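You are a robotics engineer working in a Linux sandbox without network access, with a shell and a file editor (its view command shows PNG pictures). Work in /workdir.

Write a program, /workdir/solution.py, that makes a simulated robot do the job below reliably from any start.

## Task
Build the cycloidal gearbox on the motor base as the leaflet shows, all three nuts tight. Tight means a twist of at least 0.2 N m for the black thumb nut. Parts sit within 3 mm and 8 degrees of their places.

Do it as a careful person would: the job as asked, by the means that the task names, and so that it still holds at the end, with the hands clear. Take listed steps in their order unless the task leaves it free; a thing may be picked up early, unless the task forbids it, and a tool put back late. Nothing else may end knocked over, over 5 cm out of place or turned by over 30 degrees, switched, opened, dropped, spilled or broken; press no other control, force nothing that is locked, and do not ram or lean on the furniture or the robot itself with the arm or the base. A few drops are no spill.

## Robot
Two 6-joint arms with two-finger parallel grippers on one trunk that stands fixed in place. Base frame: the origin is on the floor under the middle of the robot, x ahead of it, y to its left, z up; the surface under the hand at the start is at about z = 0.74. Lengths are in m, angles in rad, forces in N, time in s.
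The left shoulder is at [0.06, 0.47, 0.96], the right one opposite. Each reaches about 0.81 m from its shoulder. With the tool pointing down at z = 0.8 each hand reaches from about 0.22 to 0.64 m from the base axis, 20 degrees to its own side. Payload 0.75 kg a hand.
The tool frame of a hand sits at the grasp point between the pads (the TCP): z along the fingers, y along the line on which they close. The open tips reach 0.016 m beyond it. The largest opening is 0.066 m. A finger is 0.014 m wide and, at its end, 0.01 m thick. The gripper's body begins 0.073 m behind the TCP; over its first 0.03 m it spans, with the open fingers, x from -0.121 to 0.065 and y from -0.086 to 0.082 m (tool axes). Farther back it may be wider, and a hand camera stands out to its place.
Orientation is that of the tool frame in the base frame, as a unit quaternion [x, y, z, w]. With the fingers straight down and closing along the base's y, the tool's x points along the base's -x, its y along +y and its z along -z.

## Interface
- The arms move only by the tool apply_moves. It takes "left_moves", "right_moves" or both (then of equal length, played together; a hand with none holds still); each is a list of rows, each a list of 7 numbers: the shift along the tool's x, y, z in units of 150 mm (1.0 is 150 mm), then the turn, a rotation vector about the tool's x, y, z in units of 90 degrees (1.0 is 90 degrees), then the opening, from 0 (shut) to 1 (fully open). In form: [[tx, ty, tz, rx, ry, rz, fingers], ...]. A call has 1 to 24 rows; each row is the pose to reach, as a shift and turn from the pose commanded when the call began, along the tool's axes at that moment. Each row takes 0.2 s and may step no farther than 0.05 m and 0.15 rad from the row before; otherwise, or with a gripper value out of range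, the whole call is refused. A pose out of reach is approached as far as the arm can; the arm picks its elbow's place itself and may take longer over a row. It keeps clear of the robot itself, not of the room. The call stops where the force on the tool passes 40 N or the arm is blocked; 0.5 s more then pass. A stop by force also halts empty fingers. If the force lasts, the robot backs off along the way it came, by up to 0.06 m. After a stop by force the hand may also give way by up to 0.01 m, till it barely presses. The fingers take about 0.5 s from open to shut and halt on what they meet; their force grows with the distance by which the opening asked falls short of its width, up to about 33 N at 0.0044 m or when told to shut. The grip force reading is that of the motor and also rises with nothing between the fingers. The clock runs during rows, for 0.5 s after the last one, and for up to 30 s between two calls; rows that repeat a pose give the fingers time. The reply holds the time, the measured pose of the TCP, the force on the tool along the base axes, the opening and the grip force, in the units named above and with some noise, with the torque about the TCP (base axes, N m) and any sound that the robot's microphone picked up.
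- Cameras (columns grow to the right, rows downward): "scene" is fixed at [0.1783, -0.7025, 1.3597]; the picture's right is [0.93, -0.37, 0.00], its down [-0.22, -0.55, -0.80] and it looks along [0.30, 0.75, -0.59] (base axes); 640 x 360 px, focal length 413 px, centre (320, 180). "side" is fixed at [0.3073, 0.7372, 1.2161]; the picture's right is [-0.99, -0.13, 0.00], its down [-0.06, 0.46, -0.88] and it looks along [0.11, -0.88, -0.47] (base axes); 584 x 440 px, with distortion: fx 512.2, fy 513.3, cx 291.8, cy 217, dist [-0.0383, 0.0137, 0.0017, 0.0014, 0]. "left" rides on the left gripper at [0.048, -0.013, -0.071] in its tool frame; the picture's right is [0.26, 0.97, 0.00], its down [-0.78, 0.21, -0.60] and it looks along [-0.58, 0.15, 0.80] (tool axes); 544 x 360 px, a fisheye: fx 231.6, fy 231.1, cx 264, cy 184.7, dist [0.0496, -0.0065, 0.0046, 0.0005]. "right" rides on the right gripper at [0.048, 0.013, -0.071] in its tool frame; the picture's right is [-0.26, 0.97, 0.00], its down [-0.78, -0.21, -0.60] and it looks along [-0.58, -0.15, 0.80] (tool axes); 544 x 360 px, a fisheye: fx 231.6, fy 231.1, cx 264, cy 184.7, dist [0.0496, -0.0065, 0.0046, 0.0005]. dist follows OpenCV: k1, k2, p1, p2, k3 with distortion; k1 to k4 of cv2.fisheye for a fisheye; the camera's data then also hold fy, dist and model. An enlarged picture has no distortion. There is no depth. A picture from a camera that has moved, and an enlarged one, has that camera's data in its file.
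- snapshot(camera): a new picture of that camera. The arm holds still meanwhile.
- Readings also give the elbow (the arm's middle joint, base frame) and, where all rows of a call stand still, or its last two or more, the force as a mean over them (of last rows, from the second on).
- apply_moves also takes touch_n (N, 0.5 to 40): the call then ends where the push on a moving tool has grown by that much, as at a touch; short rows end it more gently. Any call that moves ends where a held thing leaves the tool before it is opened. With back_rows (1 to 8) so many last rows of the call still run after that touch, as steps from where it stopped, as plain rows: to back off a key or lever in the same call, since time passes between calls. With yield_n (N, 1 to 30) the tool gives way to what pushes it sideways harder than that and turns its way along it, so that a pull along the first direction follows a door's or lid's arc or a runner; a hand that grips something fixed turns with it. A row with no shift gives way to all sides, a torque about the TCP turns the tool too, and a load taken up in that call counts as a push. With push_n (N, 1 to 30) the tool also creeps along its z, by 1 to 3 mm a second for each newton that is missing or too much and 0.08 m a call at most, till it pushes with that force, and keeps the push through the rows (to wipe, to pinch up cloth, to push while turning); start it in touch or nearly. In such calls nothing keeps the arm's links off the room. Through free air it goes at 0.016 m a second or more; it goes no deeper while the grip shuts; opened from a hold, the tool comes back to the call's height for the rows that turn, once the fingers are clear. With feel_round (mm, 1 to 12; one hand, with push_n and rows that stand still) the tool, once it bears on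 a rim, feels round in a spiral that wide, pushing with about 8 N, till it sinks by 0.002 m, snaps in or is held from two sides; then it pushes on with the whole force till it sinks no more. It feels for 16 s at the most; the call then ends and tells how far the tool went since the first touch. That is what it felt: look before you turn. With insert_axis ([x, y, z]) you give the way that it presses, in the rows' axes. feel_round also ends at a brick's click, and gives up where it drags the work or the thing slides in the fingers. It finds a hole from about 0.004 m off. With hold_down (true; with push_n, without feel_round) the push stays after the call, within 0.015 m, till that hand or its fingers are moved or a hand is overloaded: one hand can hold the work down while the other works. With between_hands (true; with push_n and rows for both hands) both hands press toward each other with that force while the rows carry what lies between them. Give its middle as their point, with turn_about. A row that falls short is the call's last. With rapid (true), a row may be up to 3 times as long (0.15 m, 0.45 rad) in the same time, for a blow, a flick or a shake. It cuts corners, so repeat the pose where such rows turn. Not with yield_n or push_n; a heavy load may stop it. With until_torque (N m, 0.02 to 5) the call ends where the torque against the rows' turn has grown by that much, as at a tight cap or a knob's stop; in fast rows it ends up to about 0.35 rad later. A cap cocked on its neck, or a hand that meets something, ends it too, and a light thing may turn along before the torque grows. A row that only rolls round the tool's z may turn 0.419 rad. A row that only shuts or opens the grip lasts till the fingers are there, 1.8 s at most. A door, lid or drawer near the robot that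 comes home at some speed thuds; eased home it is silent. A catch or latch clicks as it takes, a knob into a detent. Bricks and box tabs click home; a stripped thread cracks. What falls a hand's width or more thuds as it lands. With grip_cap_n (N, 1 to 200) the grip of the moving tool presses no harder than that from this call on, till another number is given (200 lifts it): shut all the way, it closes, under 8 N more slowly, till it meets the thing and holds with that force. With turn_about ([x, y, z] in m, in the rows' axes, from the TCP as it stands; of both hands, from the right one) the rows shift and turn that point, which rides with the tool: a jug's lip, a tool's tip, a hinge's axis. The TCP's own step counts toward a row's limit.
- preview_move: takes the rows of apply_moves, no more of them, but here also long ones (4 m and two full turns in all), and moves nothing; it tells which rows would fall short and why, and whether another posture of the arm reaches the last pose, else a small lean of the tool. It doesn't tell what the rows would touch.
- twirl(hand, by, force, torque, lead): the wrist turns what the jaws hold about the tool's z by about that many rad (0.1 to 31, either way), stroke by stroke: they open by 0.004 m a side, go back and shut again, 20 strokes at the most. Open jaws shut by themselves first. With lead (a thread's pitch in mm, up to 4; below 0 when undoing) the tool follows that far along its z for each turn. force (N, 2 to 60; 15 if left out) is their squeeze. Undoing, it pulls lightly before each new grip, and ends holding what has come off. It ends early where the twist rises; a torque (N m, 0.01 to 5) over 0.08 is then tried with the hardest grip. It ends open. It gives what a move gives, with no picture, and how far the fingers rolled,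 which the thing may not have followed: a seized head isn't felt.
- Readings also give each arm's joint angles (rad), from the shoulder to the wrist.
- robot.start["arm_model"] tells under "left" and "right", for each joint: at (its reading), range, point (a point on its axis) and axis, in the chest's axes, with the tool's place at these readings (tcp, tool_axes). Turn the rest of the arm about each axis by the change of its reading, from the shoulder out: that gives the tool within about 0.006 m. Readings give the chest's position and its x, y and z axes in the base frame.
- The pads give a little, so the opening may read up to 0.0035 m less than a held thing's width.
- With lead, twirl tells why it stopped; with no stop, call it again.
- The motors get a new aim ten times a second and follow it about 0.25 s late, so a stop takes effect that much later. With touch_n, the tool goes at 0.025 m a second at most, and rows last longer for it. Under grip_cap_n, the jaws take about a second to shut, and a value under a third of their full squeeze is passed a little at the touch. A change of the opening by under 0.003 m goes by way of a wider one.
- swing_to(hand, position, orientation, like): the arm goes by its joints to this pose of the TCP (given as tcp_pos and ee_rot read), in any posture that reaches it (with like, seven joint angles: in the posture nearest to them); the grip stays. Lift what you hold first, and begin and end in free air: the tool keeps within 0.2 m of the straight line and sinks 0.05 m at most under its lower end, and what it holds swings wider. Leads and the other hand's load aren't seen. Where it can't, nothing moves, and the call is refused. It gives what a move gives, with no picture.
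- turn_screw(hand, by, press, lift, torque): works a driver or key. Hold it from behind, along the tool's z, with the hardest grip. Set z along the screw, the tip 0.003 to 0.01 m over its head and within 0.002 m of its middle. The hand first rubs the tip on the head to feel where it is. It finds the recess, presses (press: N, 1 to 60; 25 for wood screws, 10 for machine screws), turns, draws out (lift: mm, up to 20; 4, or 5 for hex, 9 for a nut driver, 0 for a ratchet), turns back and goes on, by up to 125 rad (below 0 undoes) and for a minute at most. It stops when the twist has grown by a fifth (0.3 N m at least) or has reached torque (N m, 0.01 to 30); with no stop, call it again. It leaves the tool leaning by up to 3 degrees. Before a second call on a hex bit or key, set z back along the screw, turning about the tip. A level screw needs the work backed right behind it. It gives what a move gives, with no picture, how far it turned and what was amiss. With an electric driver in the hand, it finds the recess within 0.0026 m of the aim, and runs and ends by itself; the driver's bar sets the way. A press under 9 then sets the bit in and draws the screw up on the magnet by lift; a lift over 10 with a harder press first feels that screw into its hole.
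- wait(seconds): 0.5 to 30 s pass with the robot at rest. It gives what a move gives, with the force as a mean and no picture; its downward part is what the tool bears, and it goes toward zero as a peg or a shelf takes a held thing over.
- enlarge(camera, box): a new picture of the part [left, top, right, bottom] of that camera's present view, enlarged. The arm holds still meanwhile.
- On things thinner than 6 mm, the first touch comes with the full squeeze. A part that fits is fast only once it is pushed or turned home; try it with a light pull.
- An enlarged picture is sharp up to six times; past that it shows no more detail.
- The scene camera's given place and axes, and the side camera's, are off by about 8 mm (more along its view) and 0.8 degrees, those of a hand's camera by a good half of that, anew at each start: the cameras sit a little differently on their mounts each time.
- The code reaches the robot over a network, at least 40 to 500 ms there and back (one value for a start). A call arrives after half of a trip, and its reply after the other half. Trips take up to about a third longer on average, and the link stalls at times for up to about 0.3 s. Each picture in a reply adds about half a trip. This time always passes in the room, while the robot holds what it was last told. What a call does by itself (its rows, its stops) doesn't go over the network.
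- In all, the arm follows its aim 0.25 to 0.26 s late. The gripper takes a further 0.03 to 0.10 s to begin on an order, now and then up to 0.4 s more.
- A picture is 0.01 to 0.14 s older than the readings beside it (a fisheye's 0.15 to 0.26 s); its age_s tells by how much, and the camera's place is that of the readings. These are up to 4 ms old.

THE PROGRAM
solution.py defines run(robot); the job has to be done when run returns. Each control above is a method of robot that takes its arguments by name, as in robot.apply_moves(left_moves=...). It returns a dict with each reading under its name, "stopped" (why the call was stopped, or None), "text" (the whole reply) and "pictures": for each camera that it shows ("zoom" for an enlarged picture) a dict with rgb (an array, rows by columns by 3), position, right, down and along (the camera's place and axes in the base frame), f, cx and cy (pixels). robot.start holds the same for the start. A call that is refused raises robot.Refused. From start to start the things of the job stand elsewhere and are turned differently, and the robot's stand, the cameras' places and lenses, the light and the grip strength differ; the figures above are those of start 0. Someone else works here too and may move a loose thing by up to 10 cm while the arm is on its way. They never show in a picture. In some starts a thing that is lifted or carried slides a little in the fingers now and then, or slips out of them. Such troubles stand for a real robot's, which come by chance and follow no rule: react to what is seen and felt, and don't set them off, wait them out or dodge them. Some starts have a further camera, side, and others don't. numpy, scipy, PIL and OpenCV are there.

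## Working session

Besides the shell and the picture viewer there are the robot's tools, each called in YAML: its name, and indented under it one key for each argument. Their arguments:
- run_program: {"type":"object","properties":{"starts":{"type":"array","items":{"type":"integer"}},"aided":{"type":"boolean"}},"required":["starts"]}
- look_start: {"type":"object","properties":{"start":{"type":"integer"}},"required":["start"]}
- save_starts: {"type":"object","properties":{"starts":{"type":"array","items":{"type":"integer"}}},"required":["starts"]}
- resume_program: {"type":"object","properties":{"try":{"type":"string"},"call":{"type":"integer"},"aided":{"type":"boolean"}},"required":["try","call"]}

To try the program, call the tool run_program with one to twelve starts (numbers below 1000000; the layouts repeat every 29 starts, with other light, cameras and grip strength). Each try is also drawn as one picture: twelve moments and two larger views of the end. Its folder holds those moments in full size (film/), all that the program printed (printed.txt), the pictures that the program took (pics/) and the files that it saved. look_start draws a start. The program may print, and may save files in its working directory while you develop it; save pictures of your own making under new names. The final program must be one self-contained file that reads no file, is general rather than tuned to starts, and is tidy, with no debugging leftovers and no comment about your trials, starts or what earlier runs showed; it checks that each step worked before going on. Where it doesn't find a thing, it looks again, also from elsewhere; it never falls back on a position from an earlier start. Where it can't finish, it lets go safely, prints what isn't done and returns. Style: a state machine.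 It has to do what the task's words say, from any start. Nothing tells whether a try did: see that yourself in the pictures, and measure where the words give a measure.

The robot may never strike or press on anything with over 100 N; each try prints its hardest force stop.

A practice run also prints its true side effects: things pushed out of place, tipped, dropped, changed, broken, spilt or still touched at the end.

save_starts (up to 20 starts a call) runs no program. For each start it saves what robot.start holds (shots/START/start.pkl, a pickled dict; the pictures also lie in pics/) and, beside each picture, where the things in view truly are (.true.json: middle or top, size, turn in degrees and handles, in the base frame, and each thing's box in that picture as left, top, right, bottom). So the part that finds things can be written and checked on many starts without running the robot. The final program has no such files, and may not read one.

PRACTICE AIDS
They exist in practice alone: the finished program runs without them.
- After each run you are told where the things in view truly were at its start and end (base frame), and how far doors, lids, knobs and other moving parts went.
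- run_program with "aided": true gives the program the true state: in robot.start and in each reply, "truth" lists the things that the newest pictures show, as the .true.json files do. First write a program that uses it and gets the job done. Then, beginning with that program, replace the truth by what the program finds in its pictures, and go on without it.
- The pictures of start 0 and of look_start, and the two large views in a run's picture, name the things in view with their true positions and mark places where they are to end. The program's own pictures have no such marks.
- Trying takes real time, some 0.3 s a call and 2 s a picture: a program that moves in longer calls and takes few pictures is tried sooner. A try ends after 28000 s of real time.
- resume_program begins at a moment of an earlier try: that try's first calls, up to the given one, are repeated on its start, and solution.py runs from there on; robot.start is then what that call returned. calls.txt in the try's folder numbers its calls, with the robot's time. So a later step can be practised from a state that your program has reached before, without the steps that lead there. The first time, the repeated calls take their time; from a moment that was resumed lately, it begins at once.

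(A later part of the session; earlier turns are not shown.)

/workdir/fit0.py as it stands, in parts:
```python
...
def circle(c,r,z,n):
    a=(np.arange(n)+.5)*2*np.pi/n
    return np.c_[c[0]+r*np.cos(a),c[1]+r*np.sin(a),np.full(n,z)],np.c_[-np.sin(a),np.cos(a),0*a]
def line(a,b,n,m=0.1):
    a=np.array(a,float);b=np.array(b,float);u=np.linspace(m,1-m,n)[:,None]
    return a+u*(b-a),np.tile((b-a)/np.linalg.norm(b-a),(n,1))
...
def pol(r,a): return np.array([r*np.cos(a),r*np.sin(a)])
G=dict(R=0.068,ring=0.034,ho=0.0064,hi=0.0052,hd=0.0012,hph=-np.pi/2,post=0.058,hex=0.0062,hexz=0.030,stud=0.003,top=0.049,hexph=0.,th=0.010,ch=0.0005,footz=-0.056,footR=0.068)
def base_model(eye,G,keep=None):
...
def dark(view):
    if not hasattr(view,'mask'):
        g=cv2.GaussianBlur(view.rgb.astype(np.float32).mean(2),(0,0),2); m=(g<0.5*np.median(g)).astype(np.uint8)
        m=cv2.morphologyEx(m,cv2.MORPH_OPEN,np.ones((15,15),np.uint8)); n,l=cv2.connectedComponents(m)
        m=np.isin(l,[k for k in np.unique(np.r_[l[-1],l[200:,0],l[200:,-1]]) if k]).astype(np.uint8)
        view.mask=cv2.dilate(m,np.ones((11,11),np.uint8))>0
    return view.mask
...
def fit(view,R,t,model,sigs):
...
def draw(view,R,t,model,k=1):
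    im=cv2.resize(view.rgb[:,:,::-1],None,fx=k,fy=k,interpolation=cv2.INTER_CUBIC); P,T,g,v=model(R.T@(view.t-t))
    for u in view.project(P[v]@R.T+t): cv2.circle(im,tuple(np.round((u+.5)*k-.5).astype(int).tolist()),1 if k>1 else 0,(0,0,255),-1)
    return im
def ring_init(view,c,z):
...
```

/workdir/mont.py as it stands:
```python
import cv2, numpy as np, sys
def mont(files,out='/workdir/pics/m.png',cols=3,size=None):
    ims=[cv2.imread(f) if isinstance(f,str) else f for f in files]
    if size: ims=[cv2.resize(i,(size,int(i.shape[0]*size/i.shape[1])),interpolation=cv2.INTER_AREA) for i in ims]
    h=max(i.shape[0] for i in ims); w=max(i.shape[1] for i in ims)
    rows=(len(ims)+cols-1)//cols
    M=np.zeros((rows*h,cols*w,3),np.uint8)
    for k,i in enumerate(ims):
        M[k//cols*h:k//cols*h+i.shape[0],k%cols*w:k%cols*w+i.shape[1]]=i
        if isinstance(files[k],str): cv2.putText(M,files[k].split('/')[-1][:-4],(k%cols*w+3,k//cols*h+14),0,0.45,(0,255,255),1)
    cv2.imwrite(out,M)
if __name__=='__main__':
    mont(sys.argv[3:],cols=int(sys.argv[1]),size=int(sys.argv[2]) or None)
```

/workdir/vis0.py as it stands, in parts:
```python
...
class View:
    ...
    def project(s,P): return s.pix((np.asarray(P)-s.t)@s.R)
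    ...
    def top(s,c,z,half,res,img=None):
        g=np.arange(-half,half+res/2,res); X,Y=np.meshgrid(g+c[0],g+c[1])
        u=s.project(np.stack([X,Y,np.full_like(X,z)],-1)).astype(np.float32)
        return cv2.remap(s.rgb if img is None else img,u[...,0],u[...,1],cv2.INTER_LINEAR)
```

View /workdir/pics/m.png

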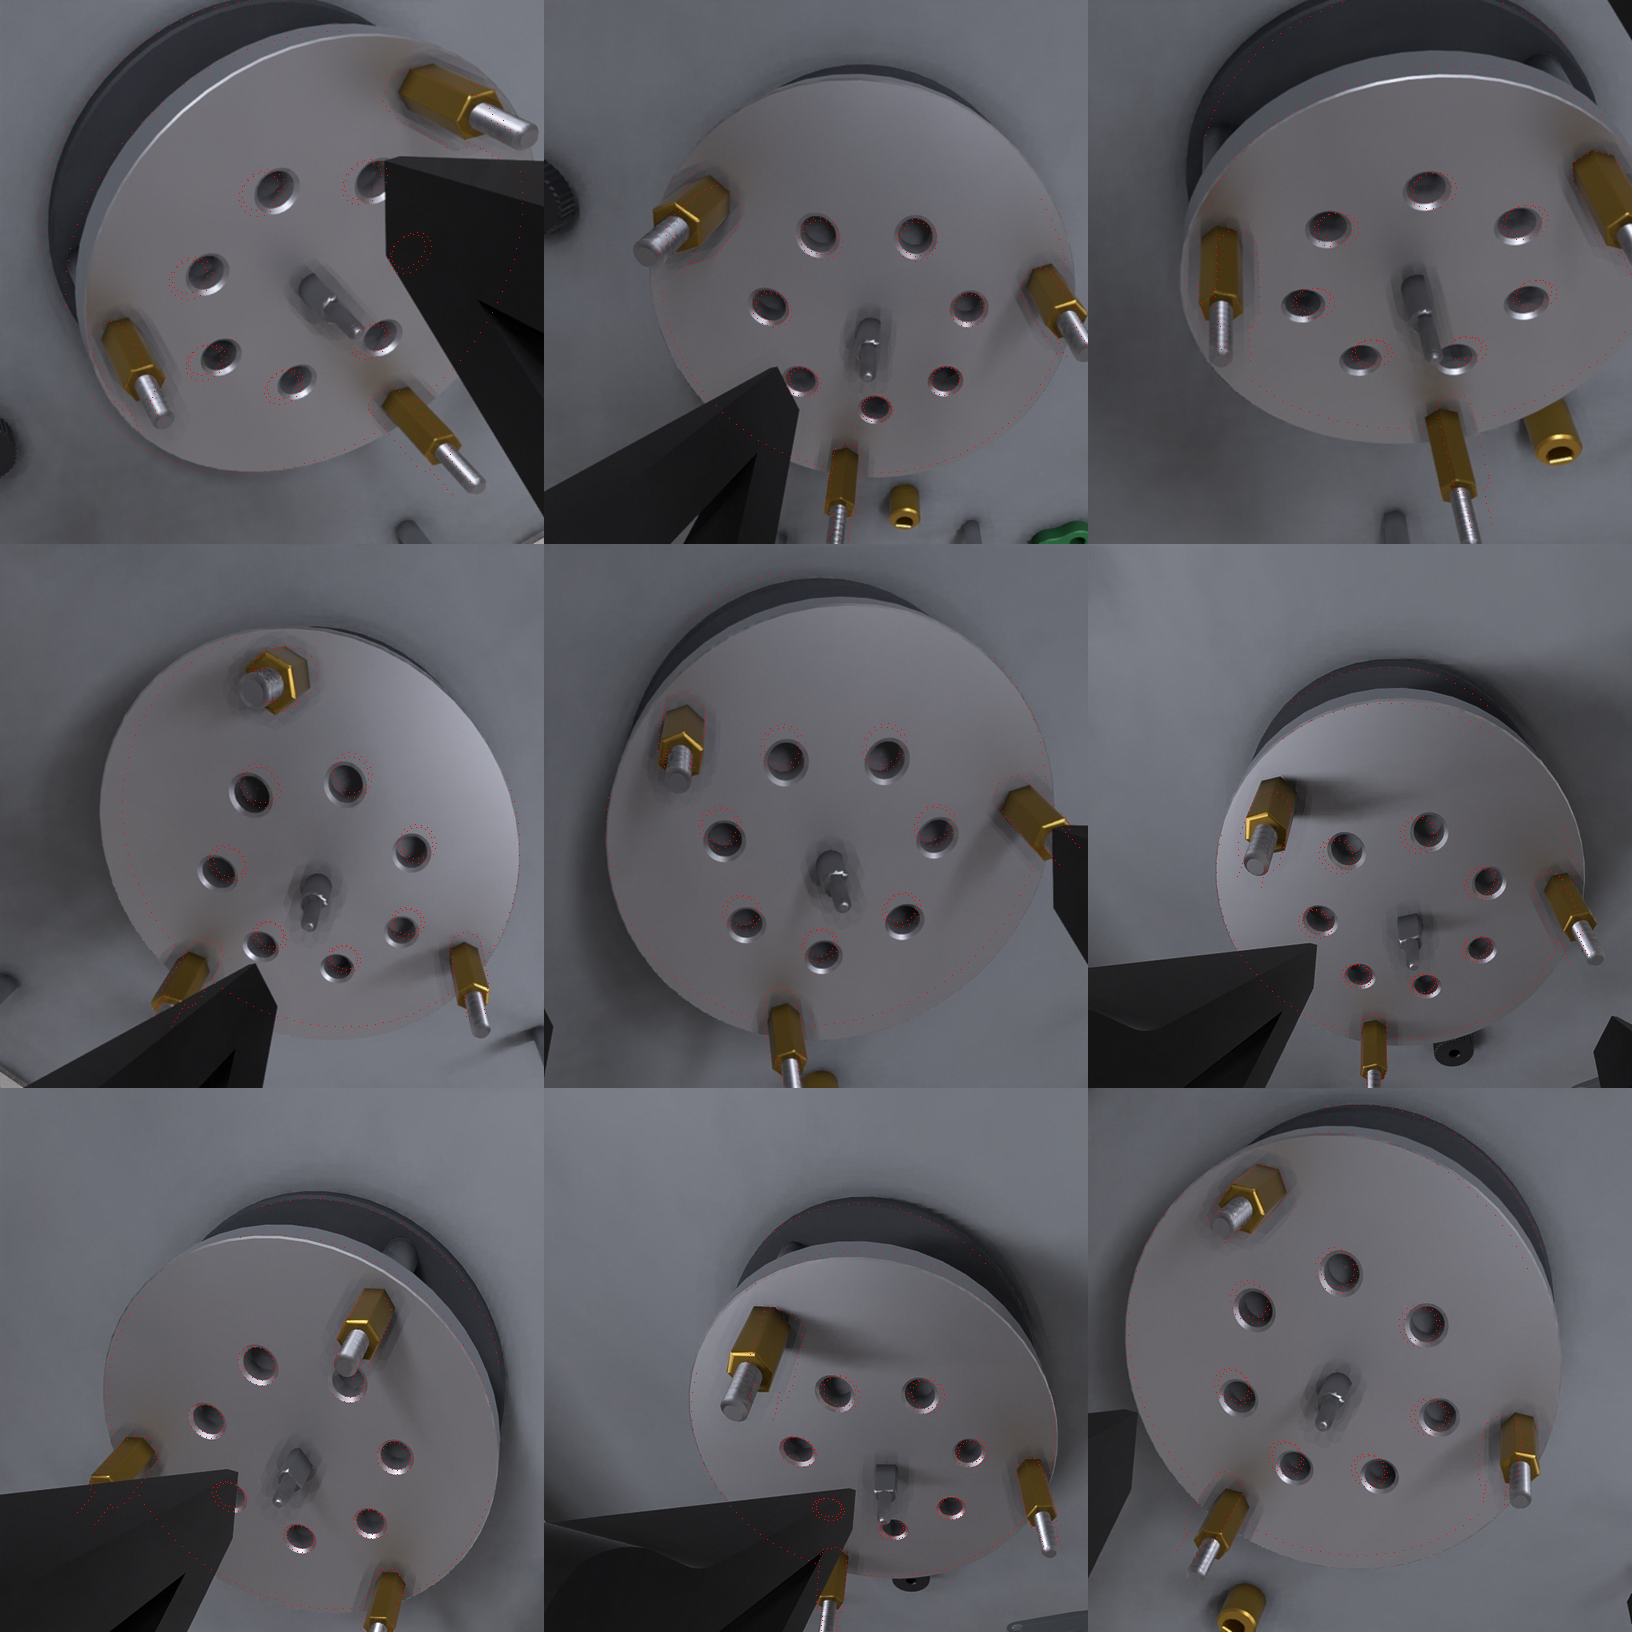

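```bash
cd /workdir; python3 - <<'EOF'
from fit0 import *
from mont import mont
L,M=pickle.load(open('runs/005_start0/log.pkl','rb'))
V=[View(l['pic']) for l in L if l['tag']=='cal']
ims=[]
G.update(ring=0.033,ho=0.0062,hi=0.005)
def m(e):
    P,T,g,v=base_model(e,G); return P,T,g,v&(g<2)
for v in [V[15],V[20],V[40],V[5]]:
    R,t=ring_init(v,np.array([0.405,-0.02]),0.80)
    R,t,r,g,a=fit(v,R,t,m,[6,4,4,3,3,3,2,2,1.5,1.5,1])
    print(t,np.degrees(Rot.from_matrix(R).as_rotvec()),np.median(abs(r)),np.median(r[g==0]),np.median(r[g==1]))
    v.t=R.T@(v.t-t); v.R=R.T@v.R
    im=v.top([0,0],0,0.075,0.0002)[:,:,::-1].copy()
    for rr in (0.068,0.058,0.033): cv2.circle(im,(375,375),int(rr/0.0002),(0,0,255))
    for k in range(7):
        for rr in (0.0062,): cv2.circle(im,tuple((375+pol(0.033/0.0002,-np.pi/2+k*2*np.pi/7)).round().astype(int).tolist()),int(rr/0.0002),(0,0,255))
    cv2.line(im,(375,0),(375,750),(0,255,0));cv2.line(im,(0,375),(750,375),(0,255,0))
    ims.append(im)
mont(ims,cols=2)
EOF
```

```text
[ 0.4032 -0.0161  0.7953] [3.7585 3.0519 5.4648] 0.9123682852530097 0.05989062895404178 -0.16566608229955665
[ 0.4032 -0.0143  0.798 ] [ 0.1201 -1.5316  4.0669] 0.9032941437458797 -0.020730362577210948 -0.1765457348597754
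[ 0.4171 -0.0273  0.7841] [0.6764 1.1543 4.433 ] 1.0583372799521804 0.09679123641804863 0.11092915313604887
[ 0.4102 -0.01    0.7965] [-2.8621 -1.9389  4.0428] 1.0122491520002765 0.14011555049079916 -0.1362295015179572
```

View /workdir/pics/m.png

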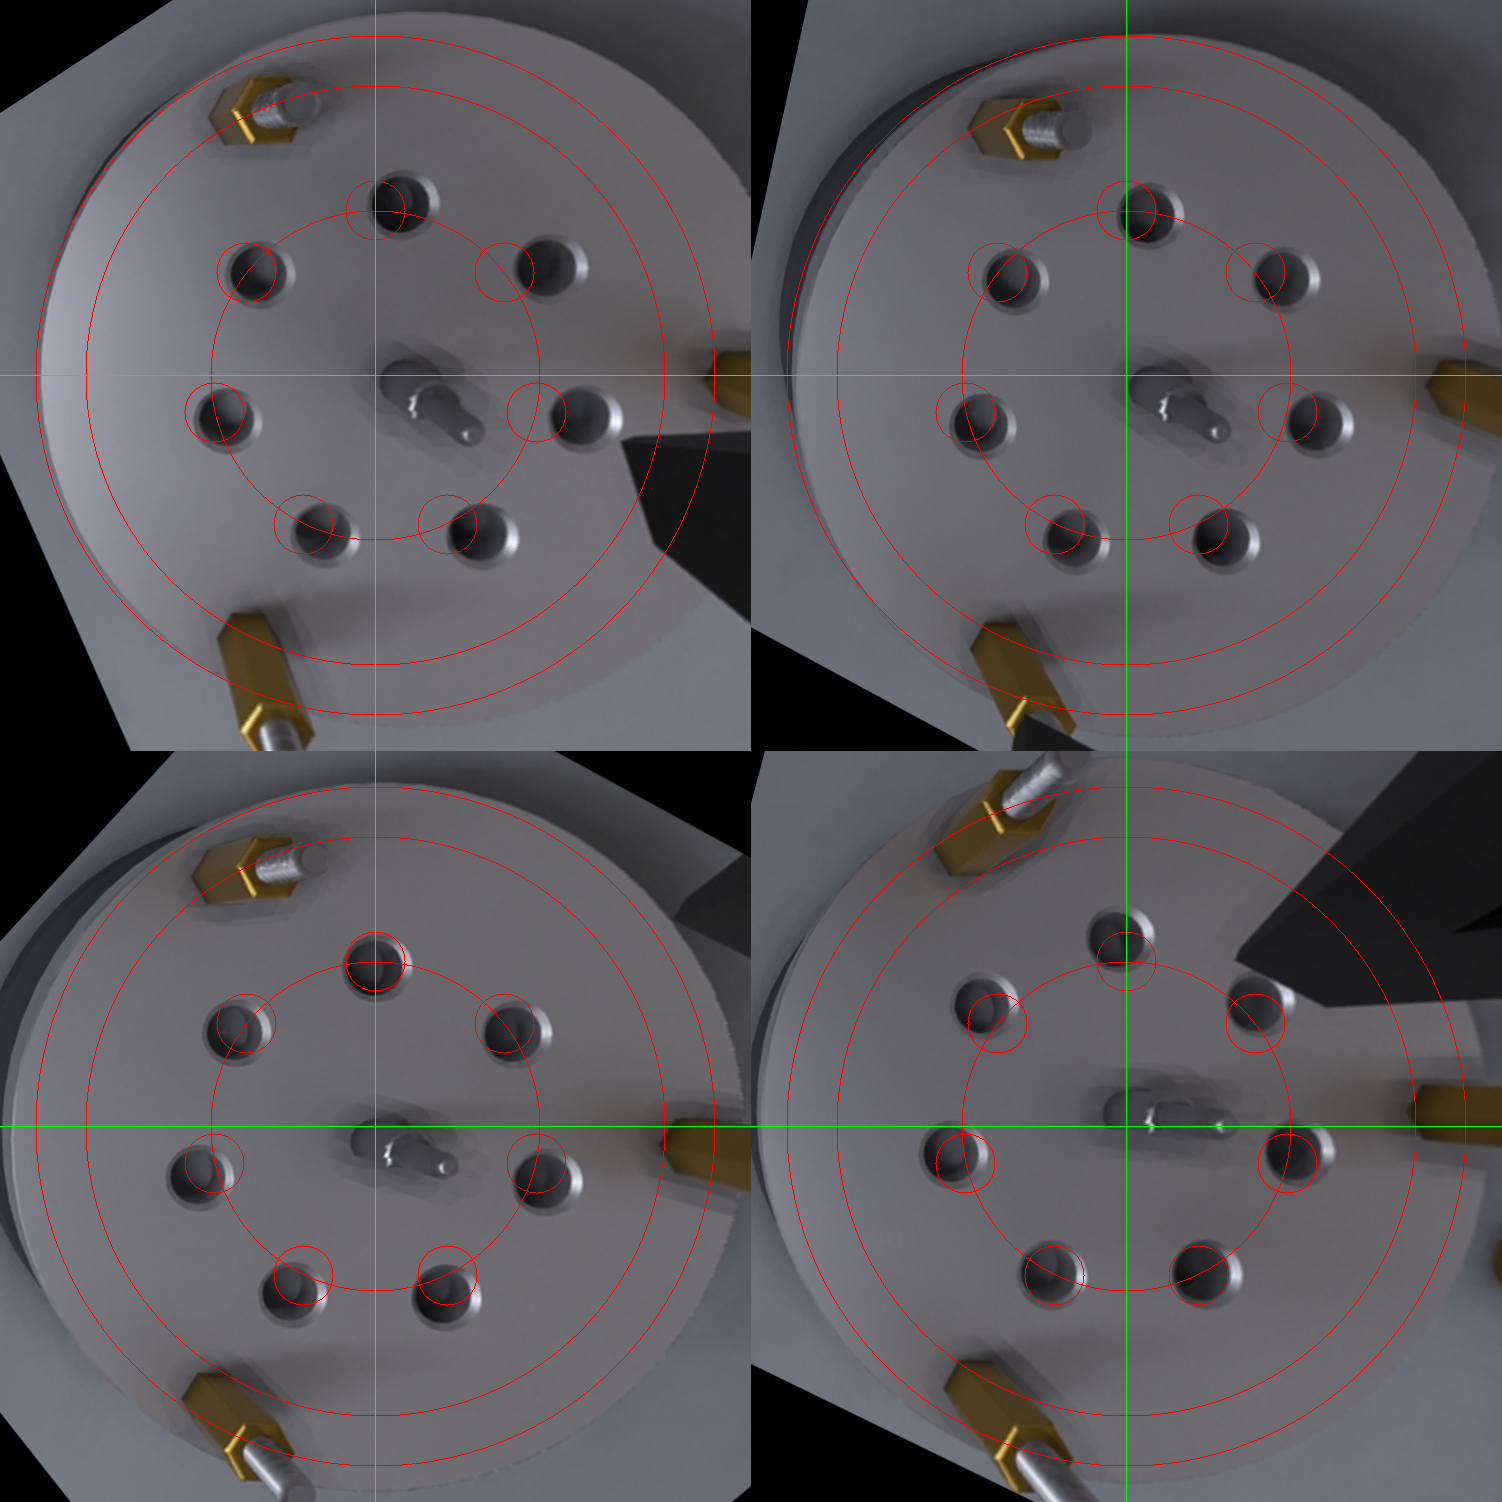

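```bash
cd /workdir; cat >> fit0.py <<'EOF'
def search(view,u,n,rng,K=5):
    s=np.arange(-rng-1,rng+1.01,0.5,dtype=np.float32); t=np.c_[-n[:,1],n[:,0]]
    prof=0
    for k in(-1.5,0,1.5):
        q=(u[:,None]+k*t[:,None]+s[None,:,None]*n[:,None]).astype(np.float32)
        prof=prof+cv2.remap(view.log,q[...,0],q[...,1],cv2.INTER_LINEAR,borderMode=cv2.BORDER_REPLICATE)/3
    g=np.sqrt(((prof[:,2:]-prof[:,:-2])**2).mean(-1)); s=s[2:-2]
    a,b,c=g[:,:-2],g[:,1:-1],g[:,2:]
    pos=s+0.25*np.clip((a-c)/np.minimum(a-2*b+c,-1e-9),-1,1)
    b=b*((b>=a)&(b>c)); i=np.argsort(-b,1)[:,:K]
    b=np.take_along_axis(b,i,1)
    return np.take_along_axis(pos,i,1),b**3/(b**3+0.02**3)*np.sqrt(np.minimum(b/0.08,1))
def measure(view,R,t,model,sig):
    eye=R.T@(view.t-t); P,T,g,v=model(eye); W=P@R.T+t
    u=view.project(W); d=view.project(W+1e-4*T@R.T)-u; n=np.c_[-d[:,1],d[:,0]]/np.maximum(np.linalg.norm(d,axis=1,keepdims=True),1e-9)
    v=v&(u[:,0]>3)&(u[:,1]>3)&(u[:,0]<view.w-4)&(u[:,1]<view.h-4)
    ui=np.clip(u.round().astype(int),0,[view.w-1,view.h-1]); v&=~dark(view)[ui[:,1],ui[:,0]]
    idx=np.nonzero(v)[0]; s,a=search(view,u[idx],n[idx],int(3*sig)+2)
    return idx,W[idx],u[idx],n[idx],s,a,g[idx]
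def fit(view,R,t,model,sigs):
    for sig in sigs:
        idx,W,u,n,s,a,g=measure(view,R,t,model,sig)
        D=np.stack([((view.project(W+d*1e-5)-u)*n).sum(1)/1e-5 for d in np.eye(3)],1)
        J=np.c_[D,np.cross(W-t,D)]; x=np.zeros(6)
        for it in range(12):
            w=a*np.exp(-.5*((s-(J@x)[:,None])/sig)**2); w/=w.sum(1,keepdims=True)+0.1
            H=(J*w.sum(1)[:,None]).T@J+sig**2*np.diag([1e4]*3+[1000]*3); x=np.linalg.solve(H,J.T@(w*s).sum(1))
        t=t+x[:3]; R=Rot.from_rotvec(x[3:]).as_matrix()@R
    e=(w*s).sum(1)/(w.sum(1)+1e-9)
    return R,t,e-J@x,g,w.sum(1),(idx,u+e[:,None]*n,n)
EOF
cat > t1.py <<'EOF'
from fit0 import *
from mont import mont
L,M=pickle.load(open('runs/005_start0/log.pkl','rb'))
V=[View(l['pic']) for l in L if l['tag']=='cal']
ims=[]
G.update(ring=0.033,ho=0.0062,hi=0.005)
def m(e):
    P,T,g,v=base_model(e,G); return P,T,g,v&(g<2)
for v in [V[15],V[20],V[40],V[5]]:
    R,t=ring_init(v,np.array([0.405,-0.02]),0.80)
    R,t,r,g,a,_=fit(v,R,t,m,[8,6,4,3,2,1.5,1,0.7])
    print(t,np.degrees(Rot.from_matrix(R).as_rotvec()),a.mean(),np.median(abs(r)),np.median(r[g==0]),np.median(r[g==1]))
    v.t=R.T@(v.t-t); v.R=R.T@v.R
    im=v.top([0,0],0,0.075,0.00025)[:,:,::-1].copy()
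    for rr in (0.068,0.058,0.033): cv2.circle(im,(300,300),int(rr/0.00025),(0,0,255))
    for k in range(7):
        for rr in (0.0062,): cv2.circle(im,tuple((300+pol(0.033/0.00025,-np.pi/2+k*2*np.pi/7)).round().astype(int).tolist()),int(rr/0.00025),(0,0,255))
    cv2.line(im,(300,0),(300,750),(0,255,0));cv2.line(im,(0,300),(750,300),(0,255,0))
    ims.append(im)
mont(ims,cols=2)
EOF
python3 t1.py
```

```text
[ 0.404  -0.0179  0.8076] [-0.682  -2.2956  3.624 ] 0.8212845313486038 0.420153083661056 0.44634186380859364 0.2773922445234674
[ 0.4039 -0.0139  0.8076] [-0.8134 -2.2912  3.5686] 0.8217269410339116 0.4581560163379903 0.4647672174253147 0.36860217140918544
[ 0.4102 -0.0261  0.798 ] [-1.852  -2.4898  4.6533] 0.8190662419385545 0.5079911299714411 0.4968644344505494 0.4327968041149016
[ 0.404  -0.0134  0.8077] [-0.6374 -2.1355  3.6919] 0.8263723823441823 0.4682198669251216 0.42723619765932275 0.3338150618713328
```

View /workdir/pics/m.png

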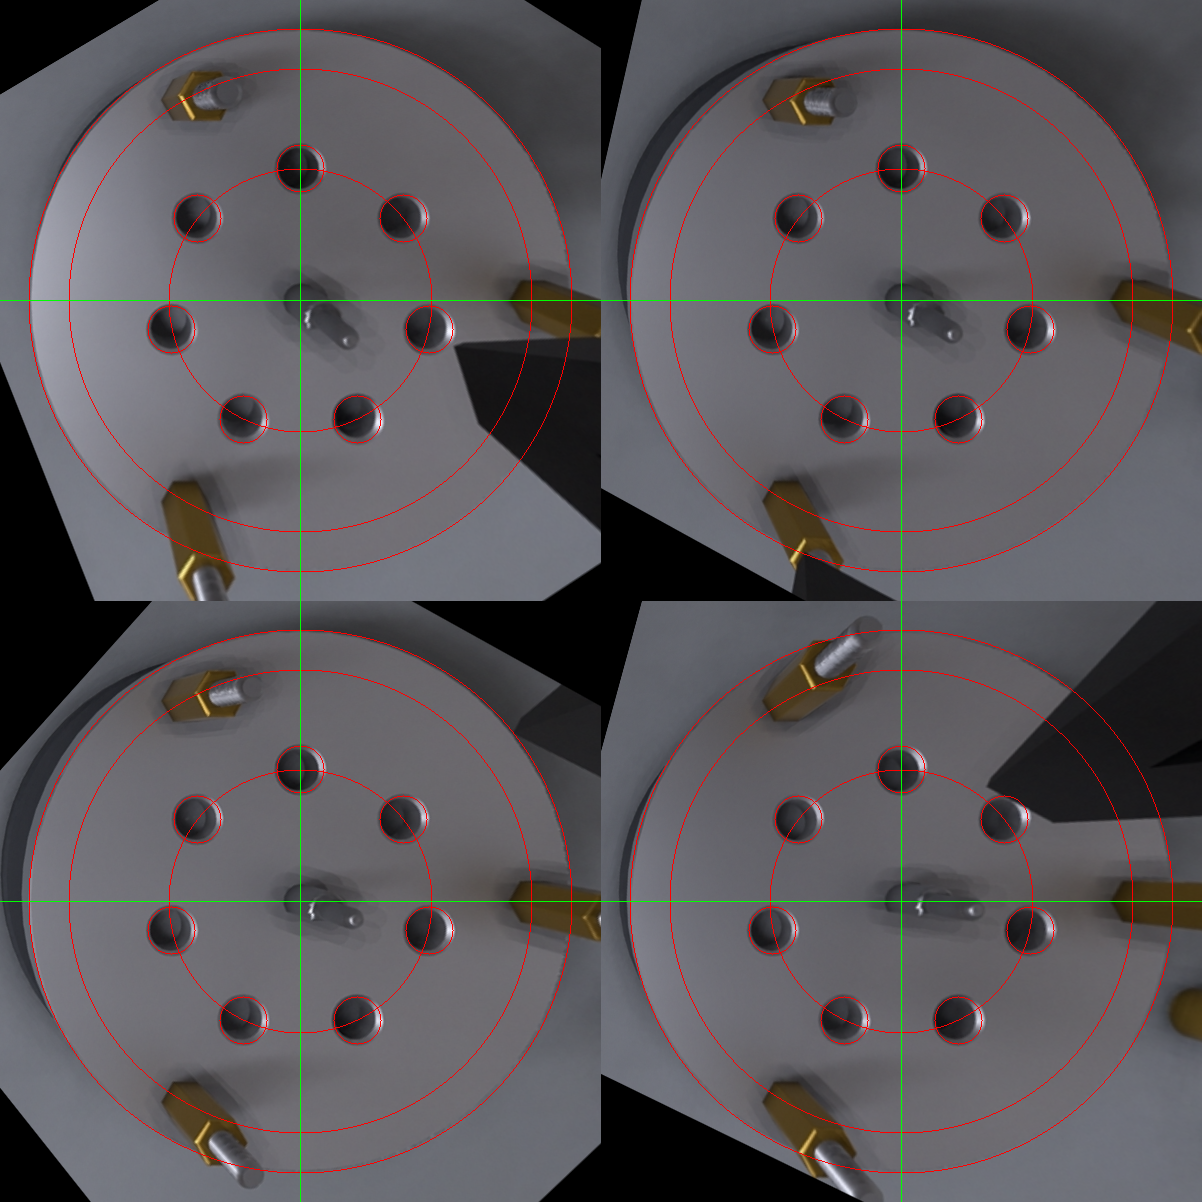

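```bash
cd /workdir; cat > t2.py <<'EOF'
from fit0 import *
from mont import mont
L,M=pickle.load(open('runs/005_start0/log.pkl','rb'))
V=[View(l['pic']) for l in L]
G.update(ring=0.033,ho=0.0063,hi=0.0051,hexz=0.028,top=0.045,footz=-0.06)
def m(e):
    P,T,g,v=base_model(e,G); return P,T,g,v&(g<2)
mf=lambda e:base_model(e,G)
PS=[]
for v in V:
    R,t=ring_init(v,np.array([0.405,-0.02]),0.80)
    R,t,r,g,a,_=fit(v,R,t,m,[8,6,4,3,2,1.5,1,0.7]); PS.append([R,t,a.mean()])
print(np.array([p[2] for p in PS]))
keys=['ho','hi','hd','post','hex','hexz','stud','th','ch','footz','footR','hexph']
cal=[i for i,l in enumerate(L) if l['tag']=='cal' and PS[i][2]>0.6]
for sig in [6,6,4,4,3,3,2,2,1.5,1,1,0.7,0.7]:
    H=np.diag([1e4]*11+[1]); b=np.zeros(len(keys))
    for i in cal:
        v=V[i]; R,t,_=PS[i]
        if sig<2.5: R,t,r,g,w,(idx,e,n)=fit(v,R,t,mf,[sig]); PS[i][:2]=R,t
        else:
            idx,W,u,n,s,a,g=measure(v,R,t,mf,sig); w=a*np.exp(-.5*(s/sig)**2); w/=w.sum(1,keepdims=True)+0.1; r=(w*s).sum(1)/(w.sum(1)+1e-9); w=w.sum(1)
        eye=R.T@(v.t-t); P0=mf(eye)[0]; u0=v.project(P0@R.T+t)[idx]
        J=[]
        for k in keys:
            G2=dict(G); G2[k]+=1e-5; J.append(((v.project(base_model(eye,G2)[0]@R.T+t)[idx]-u0)*n).sum(1)/1e-5)
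        J=np.array(J).T
        if sig>2.5: J[:,:3]=0
        H=H+(J*w[:,None]).T@J; b+=J.T@(w*r)
    x=np.linalg.solve(H,b)
    for k,d in zip(keys,x): G[k]+=d
    print(sig,{k:round(G[k]*1e3,2) for k in keys})
for i,v in enumerate(V):
    R,t,r,g,w,_=fit(v,*PS[i][:2],mf,[2,1.5,1,0.7]); PS[i]=[R,t,w.mean()]
print(np.array([p[2] for p in PS]))
pickle.dump((PS,G),open('ps5.pkl','wb'))
mont([draw(V[i],*PS[i][:2],mf,2) for i in (cal[0],cal[30])],cols=2,size=900)
EOF
python3 t2.py
```

```text
[0.8422 0.8301 0.8469 0.814  0.823  0.8229 0.8297 0.8172 0.8206 0.8254 0.8094 0.8176 0.8261 0.8242 0.8232 0.8239 0.8815 0.8372 0.8577 0.854  0.8466 0.846  0.8457 0.8552 0.8458 0.8537 0.8397 0.8429
 0.8467 0.8416 0.8437 0.8439 0.8378 0.8463 0.8607 0.8453 0.8259 0.8261 0.861  0.8358 0.843  0.8367 0.8664 0.848  0.8415 0.8131 0.7745 0.8251 0.8552 0.8192 0.8055 0.8028 0.8181 0.8272 0.8    0.8209
 0.8102 0.8051 0.8177 0.8212 0.8124 0.8169 0.8311 0.8249 0.8481 0.8336 0.8227 0.8193 0.8097 0.8176 0.8038 0.8076 0.7984 0.8183 0.8099 0.8047 0.8116 0.8153 0.8115 0.8    0.7792 0.8253 0.8274 0.8198
 0.8322 0.8259 0.8426 0.7967 0.8289 0.7939 0.8373 0.8181]
6 {'ho': np.float64(6.3), 'hi': np.float64(5.1), 'hd': np.float64(1.2), 'post': np.float64(57.96), 'hex': np.float64(5.77), 'hexz': np.float64(26.56), 'stud': np.float64(2.64), 'th': np.float64(12.76), 'ch': np.float64(0.65), 'footz': np.float64(-60.29), 'footR': np.float64(67.7), 'hexph': np.float64(1.51)}
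6 {'ho': np.float64(6.3), 'hi': np.float64(5.1), 'hd': np.float64(1.2), 'post': np.float64(57.94), 'hex': np.float64(5.6), 'hexz': np.float64(25.85), 'stud': np.float64(2.47), 'th': np.float64(13.5), 'ch': np.float64(0.66), 'footz': np.float64(-60.25), 'footR': np.float64(67.61), 'hexph': np.float64(-1.75)}
4 {'ho': np.float64(6.3), 'hi': np.float64(5.1), 'hd': np.float64(1.2), 'post': np.float64(57.94), 'hex': np.float64(5.62), 'hexz': np.float64(25.84), 'stud': np.float64(2.51), 'th': np.float64(13.68), 'ch': np.float64(0.76), 'footz': np.float64(-61.09), 'footR': np.float64(67.43), 'hexph': np.float64(-0.4)}
4 {'ho': np.float64(6.3), 'hi': np.float64(5.1), 'hd': np.float64(1.2), 'post': np.float64(57.95), 'hex': np.float64(5.62), 'hexz': np.float64(25.81), 'stud': np.float64(2.54), 'th': np.float64(13.71), 'ch': np.float64(0.76), 'footz': np.float64(-61.66), 'footR': np.float64(67.31), 'hexph': np.float64(0.63)}
3 {'ho': np.float64(6.3), 'hi': np.float64(5.1), 'hd': np.float64(1.2), 'post': np.float64(57.96), 'hex': np.float64(5.67), 'hexz': np.float64(26.0), 'stud': np.float64(2.62), 'th': np.float64(13.62), 'ch': np.float64(0.79), 'footz': np.float64(-62.03), 'footR': np.float64(67.3), 'hexph': np.float64(-2.49)}
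3 {'ho': np.float64(6.3), 'hi': np.float64(5.1), 'hd': np.float64(1.2), 'post': np.float64(57.97), 'hex': np.float64(5.69), 'hexz': np.float64(26.3), 'stud': np.float64(2.67), 'th': np.float64(13.61), 'ch': np.float64(0.79), 'footz': np.float64(-62.22), 'footR': np.float64(67.3), 'hexph': np.float64(-4.69)}
2 {'ho': np.float64(6.13), 'hi': np.float64(5.17), 'hd': np.float64(1.37), 'post': np.float64(57.99), 'hex': np.float64(5.74), 'hexz': np.float64(26.83), 'stud': np.float64(2.75), 'th': np.float64(13.57), 'ch': np.float64(0.76), 'footz': np.float64(-62.09), 'footR': np.float64(67.41), 'hexph': np.float64(-7.35)}
2 {'ho': np.float64(6.05), 'hi': np.float64(5.2), 'hd': np.float64(1.44), 'post': np.float64(58.0), 'hex': np.float64(5.76), 'hexz': np.float64(27.26), 'stud': np.float64(2.79), 'th': np.float64(13.62), 'ch': np.float64(0.77), 'footz': np.float64(-62.02), 'footR': np.float64(67.49), 'hexph': np.float64(-8.44)}
1.5 {'ho': np.float64(6.14), 'hi': np.float64(5.18), 'hd': np.float64(1.52), 'post': np.float64(58.02), 'hex': np.float64(5.79), 'hexz': np.float64(27.42), 'stud': np.float64(2.84), 'th': np.float64(13.63), 'ch': np.float64(0.81), 'footz': np.float64(-61.97), 'footR': np.float64(67.57), 'hexph': np.float64(-7.49)}
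1 {'ho': np.float64(6.27), 'hi': np.float64(5.16), 'hd': np.float64(1.55), 'post': np.float64(58.02), 'hex': np.float64(5.83), 'hexz': np.float64(27.42), 'stud': np.float64(2.89), 'th': np.float64(13.64), 'ch': np.float64(0.84), 'footz': np.float64(-61.86), 'footR': np.float64(67.65), 'hexph': np.float64(-7.77)}
1 {'ho': np.float64(6.3), 'hi': np.float64(5.16), 'hd': np.float64(1.55), 'post': np.float64(58.02), 'hex': np.float64(5.84), 'hexz': np.float64(27.43), 'stud': np.float64(2.91), 'th': np.float64(13.68), 'ch': np.float64(0.85), 'footz': np.float64(-61.78), 'footR': np.float64(67.72), 'hexph': np.float64(-8.15)}
0.7 {'ho': np.float64(6.33), 'hi': np.float64(5.15), 'hd': np.float64(1.53), 'post': np.float64(58.01), 'hex': np.float64(5.85), 'hexz': np.float64(27.42), 'stud': np.float64(2.93), 'th': np.float64(13.7), 'ch': np.float64(0.84), 'footz': np.float64(-61.64), 'footR': np.float64(67.78), 'hexph': np.float64(-6.59)}
0.7 {'ho': np.float64(6.34), 'hi': np.float64(5.15), 'hd': np.float64(1.52), 'post': np.float64(58.01), 'hex': np.float64(5.85), 'hexz': np.float64(27.43), 'stud': np.float64(2.94), 'th': np.float64(13.71), 'ch': np.float64(0.83), 'footz': np.float64(-61.54), 'footR': np.float64(67.83), 'hexph': np.float64(-4.83)}
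[0.868  0.8205 0.8387 0.8203 0.8232 0.8275 0.8155 0.8247 0.8269 0.8272 0.8219 0.8261 0.8295 0.8258 0.8245 0.8226 0.8518 0.8182 0.8599 0.8507 0.8444 0.8455 0.845  0.8489 0.8445 0.8475 0.8426 0.8423
 0.8459 0.844  0.8485 0.843  0.8432 0.8412 0.8703 0.8402 0.8215 0.8337 0.8299 0.84   0.853  0.8125 0.8274 0.8458 0.8446 0.7971 0.8139 0.8383 0.8135 0.8212 0.8129 0.815  0.8166 0.8228 0.8128 0.815
 0.8171 0.813  0.8217 0.8222 0.8194 0.8197 0.8321 0.8165 0.817  0.8259 0.8347 0.8298 0.8315 0.8288 0.8221 0.8236 0.8144 0.8239 0.8211 0.8212 0.8239 0.8228 0.8242 0.8062 0.8036 0.8191 0.7839 0.8133
 0.8317 0.8219 0.8314 0.8065 0.8331 0.8175 0.8155 0.8337]
```

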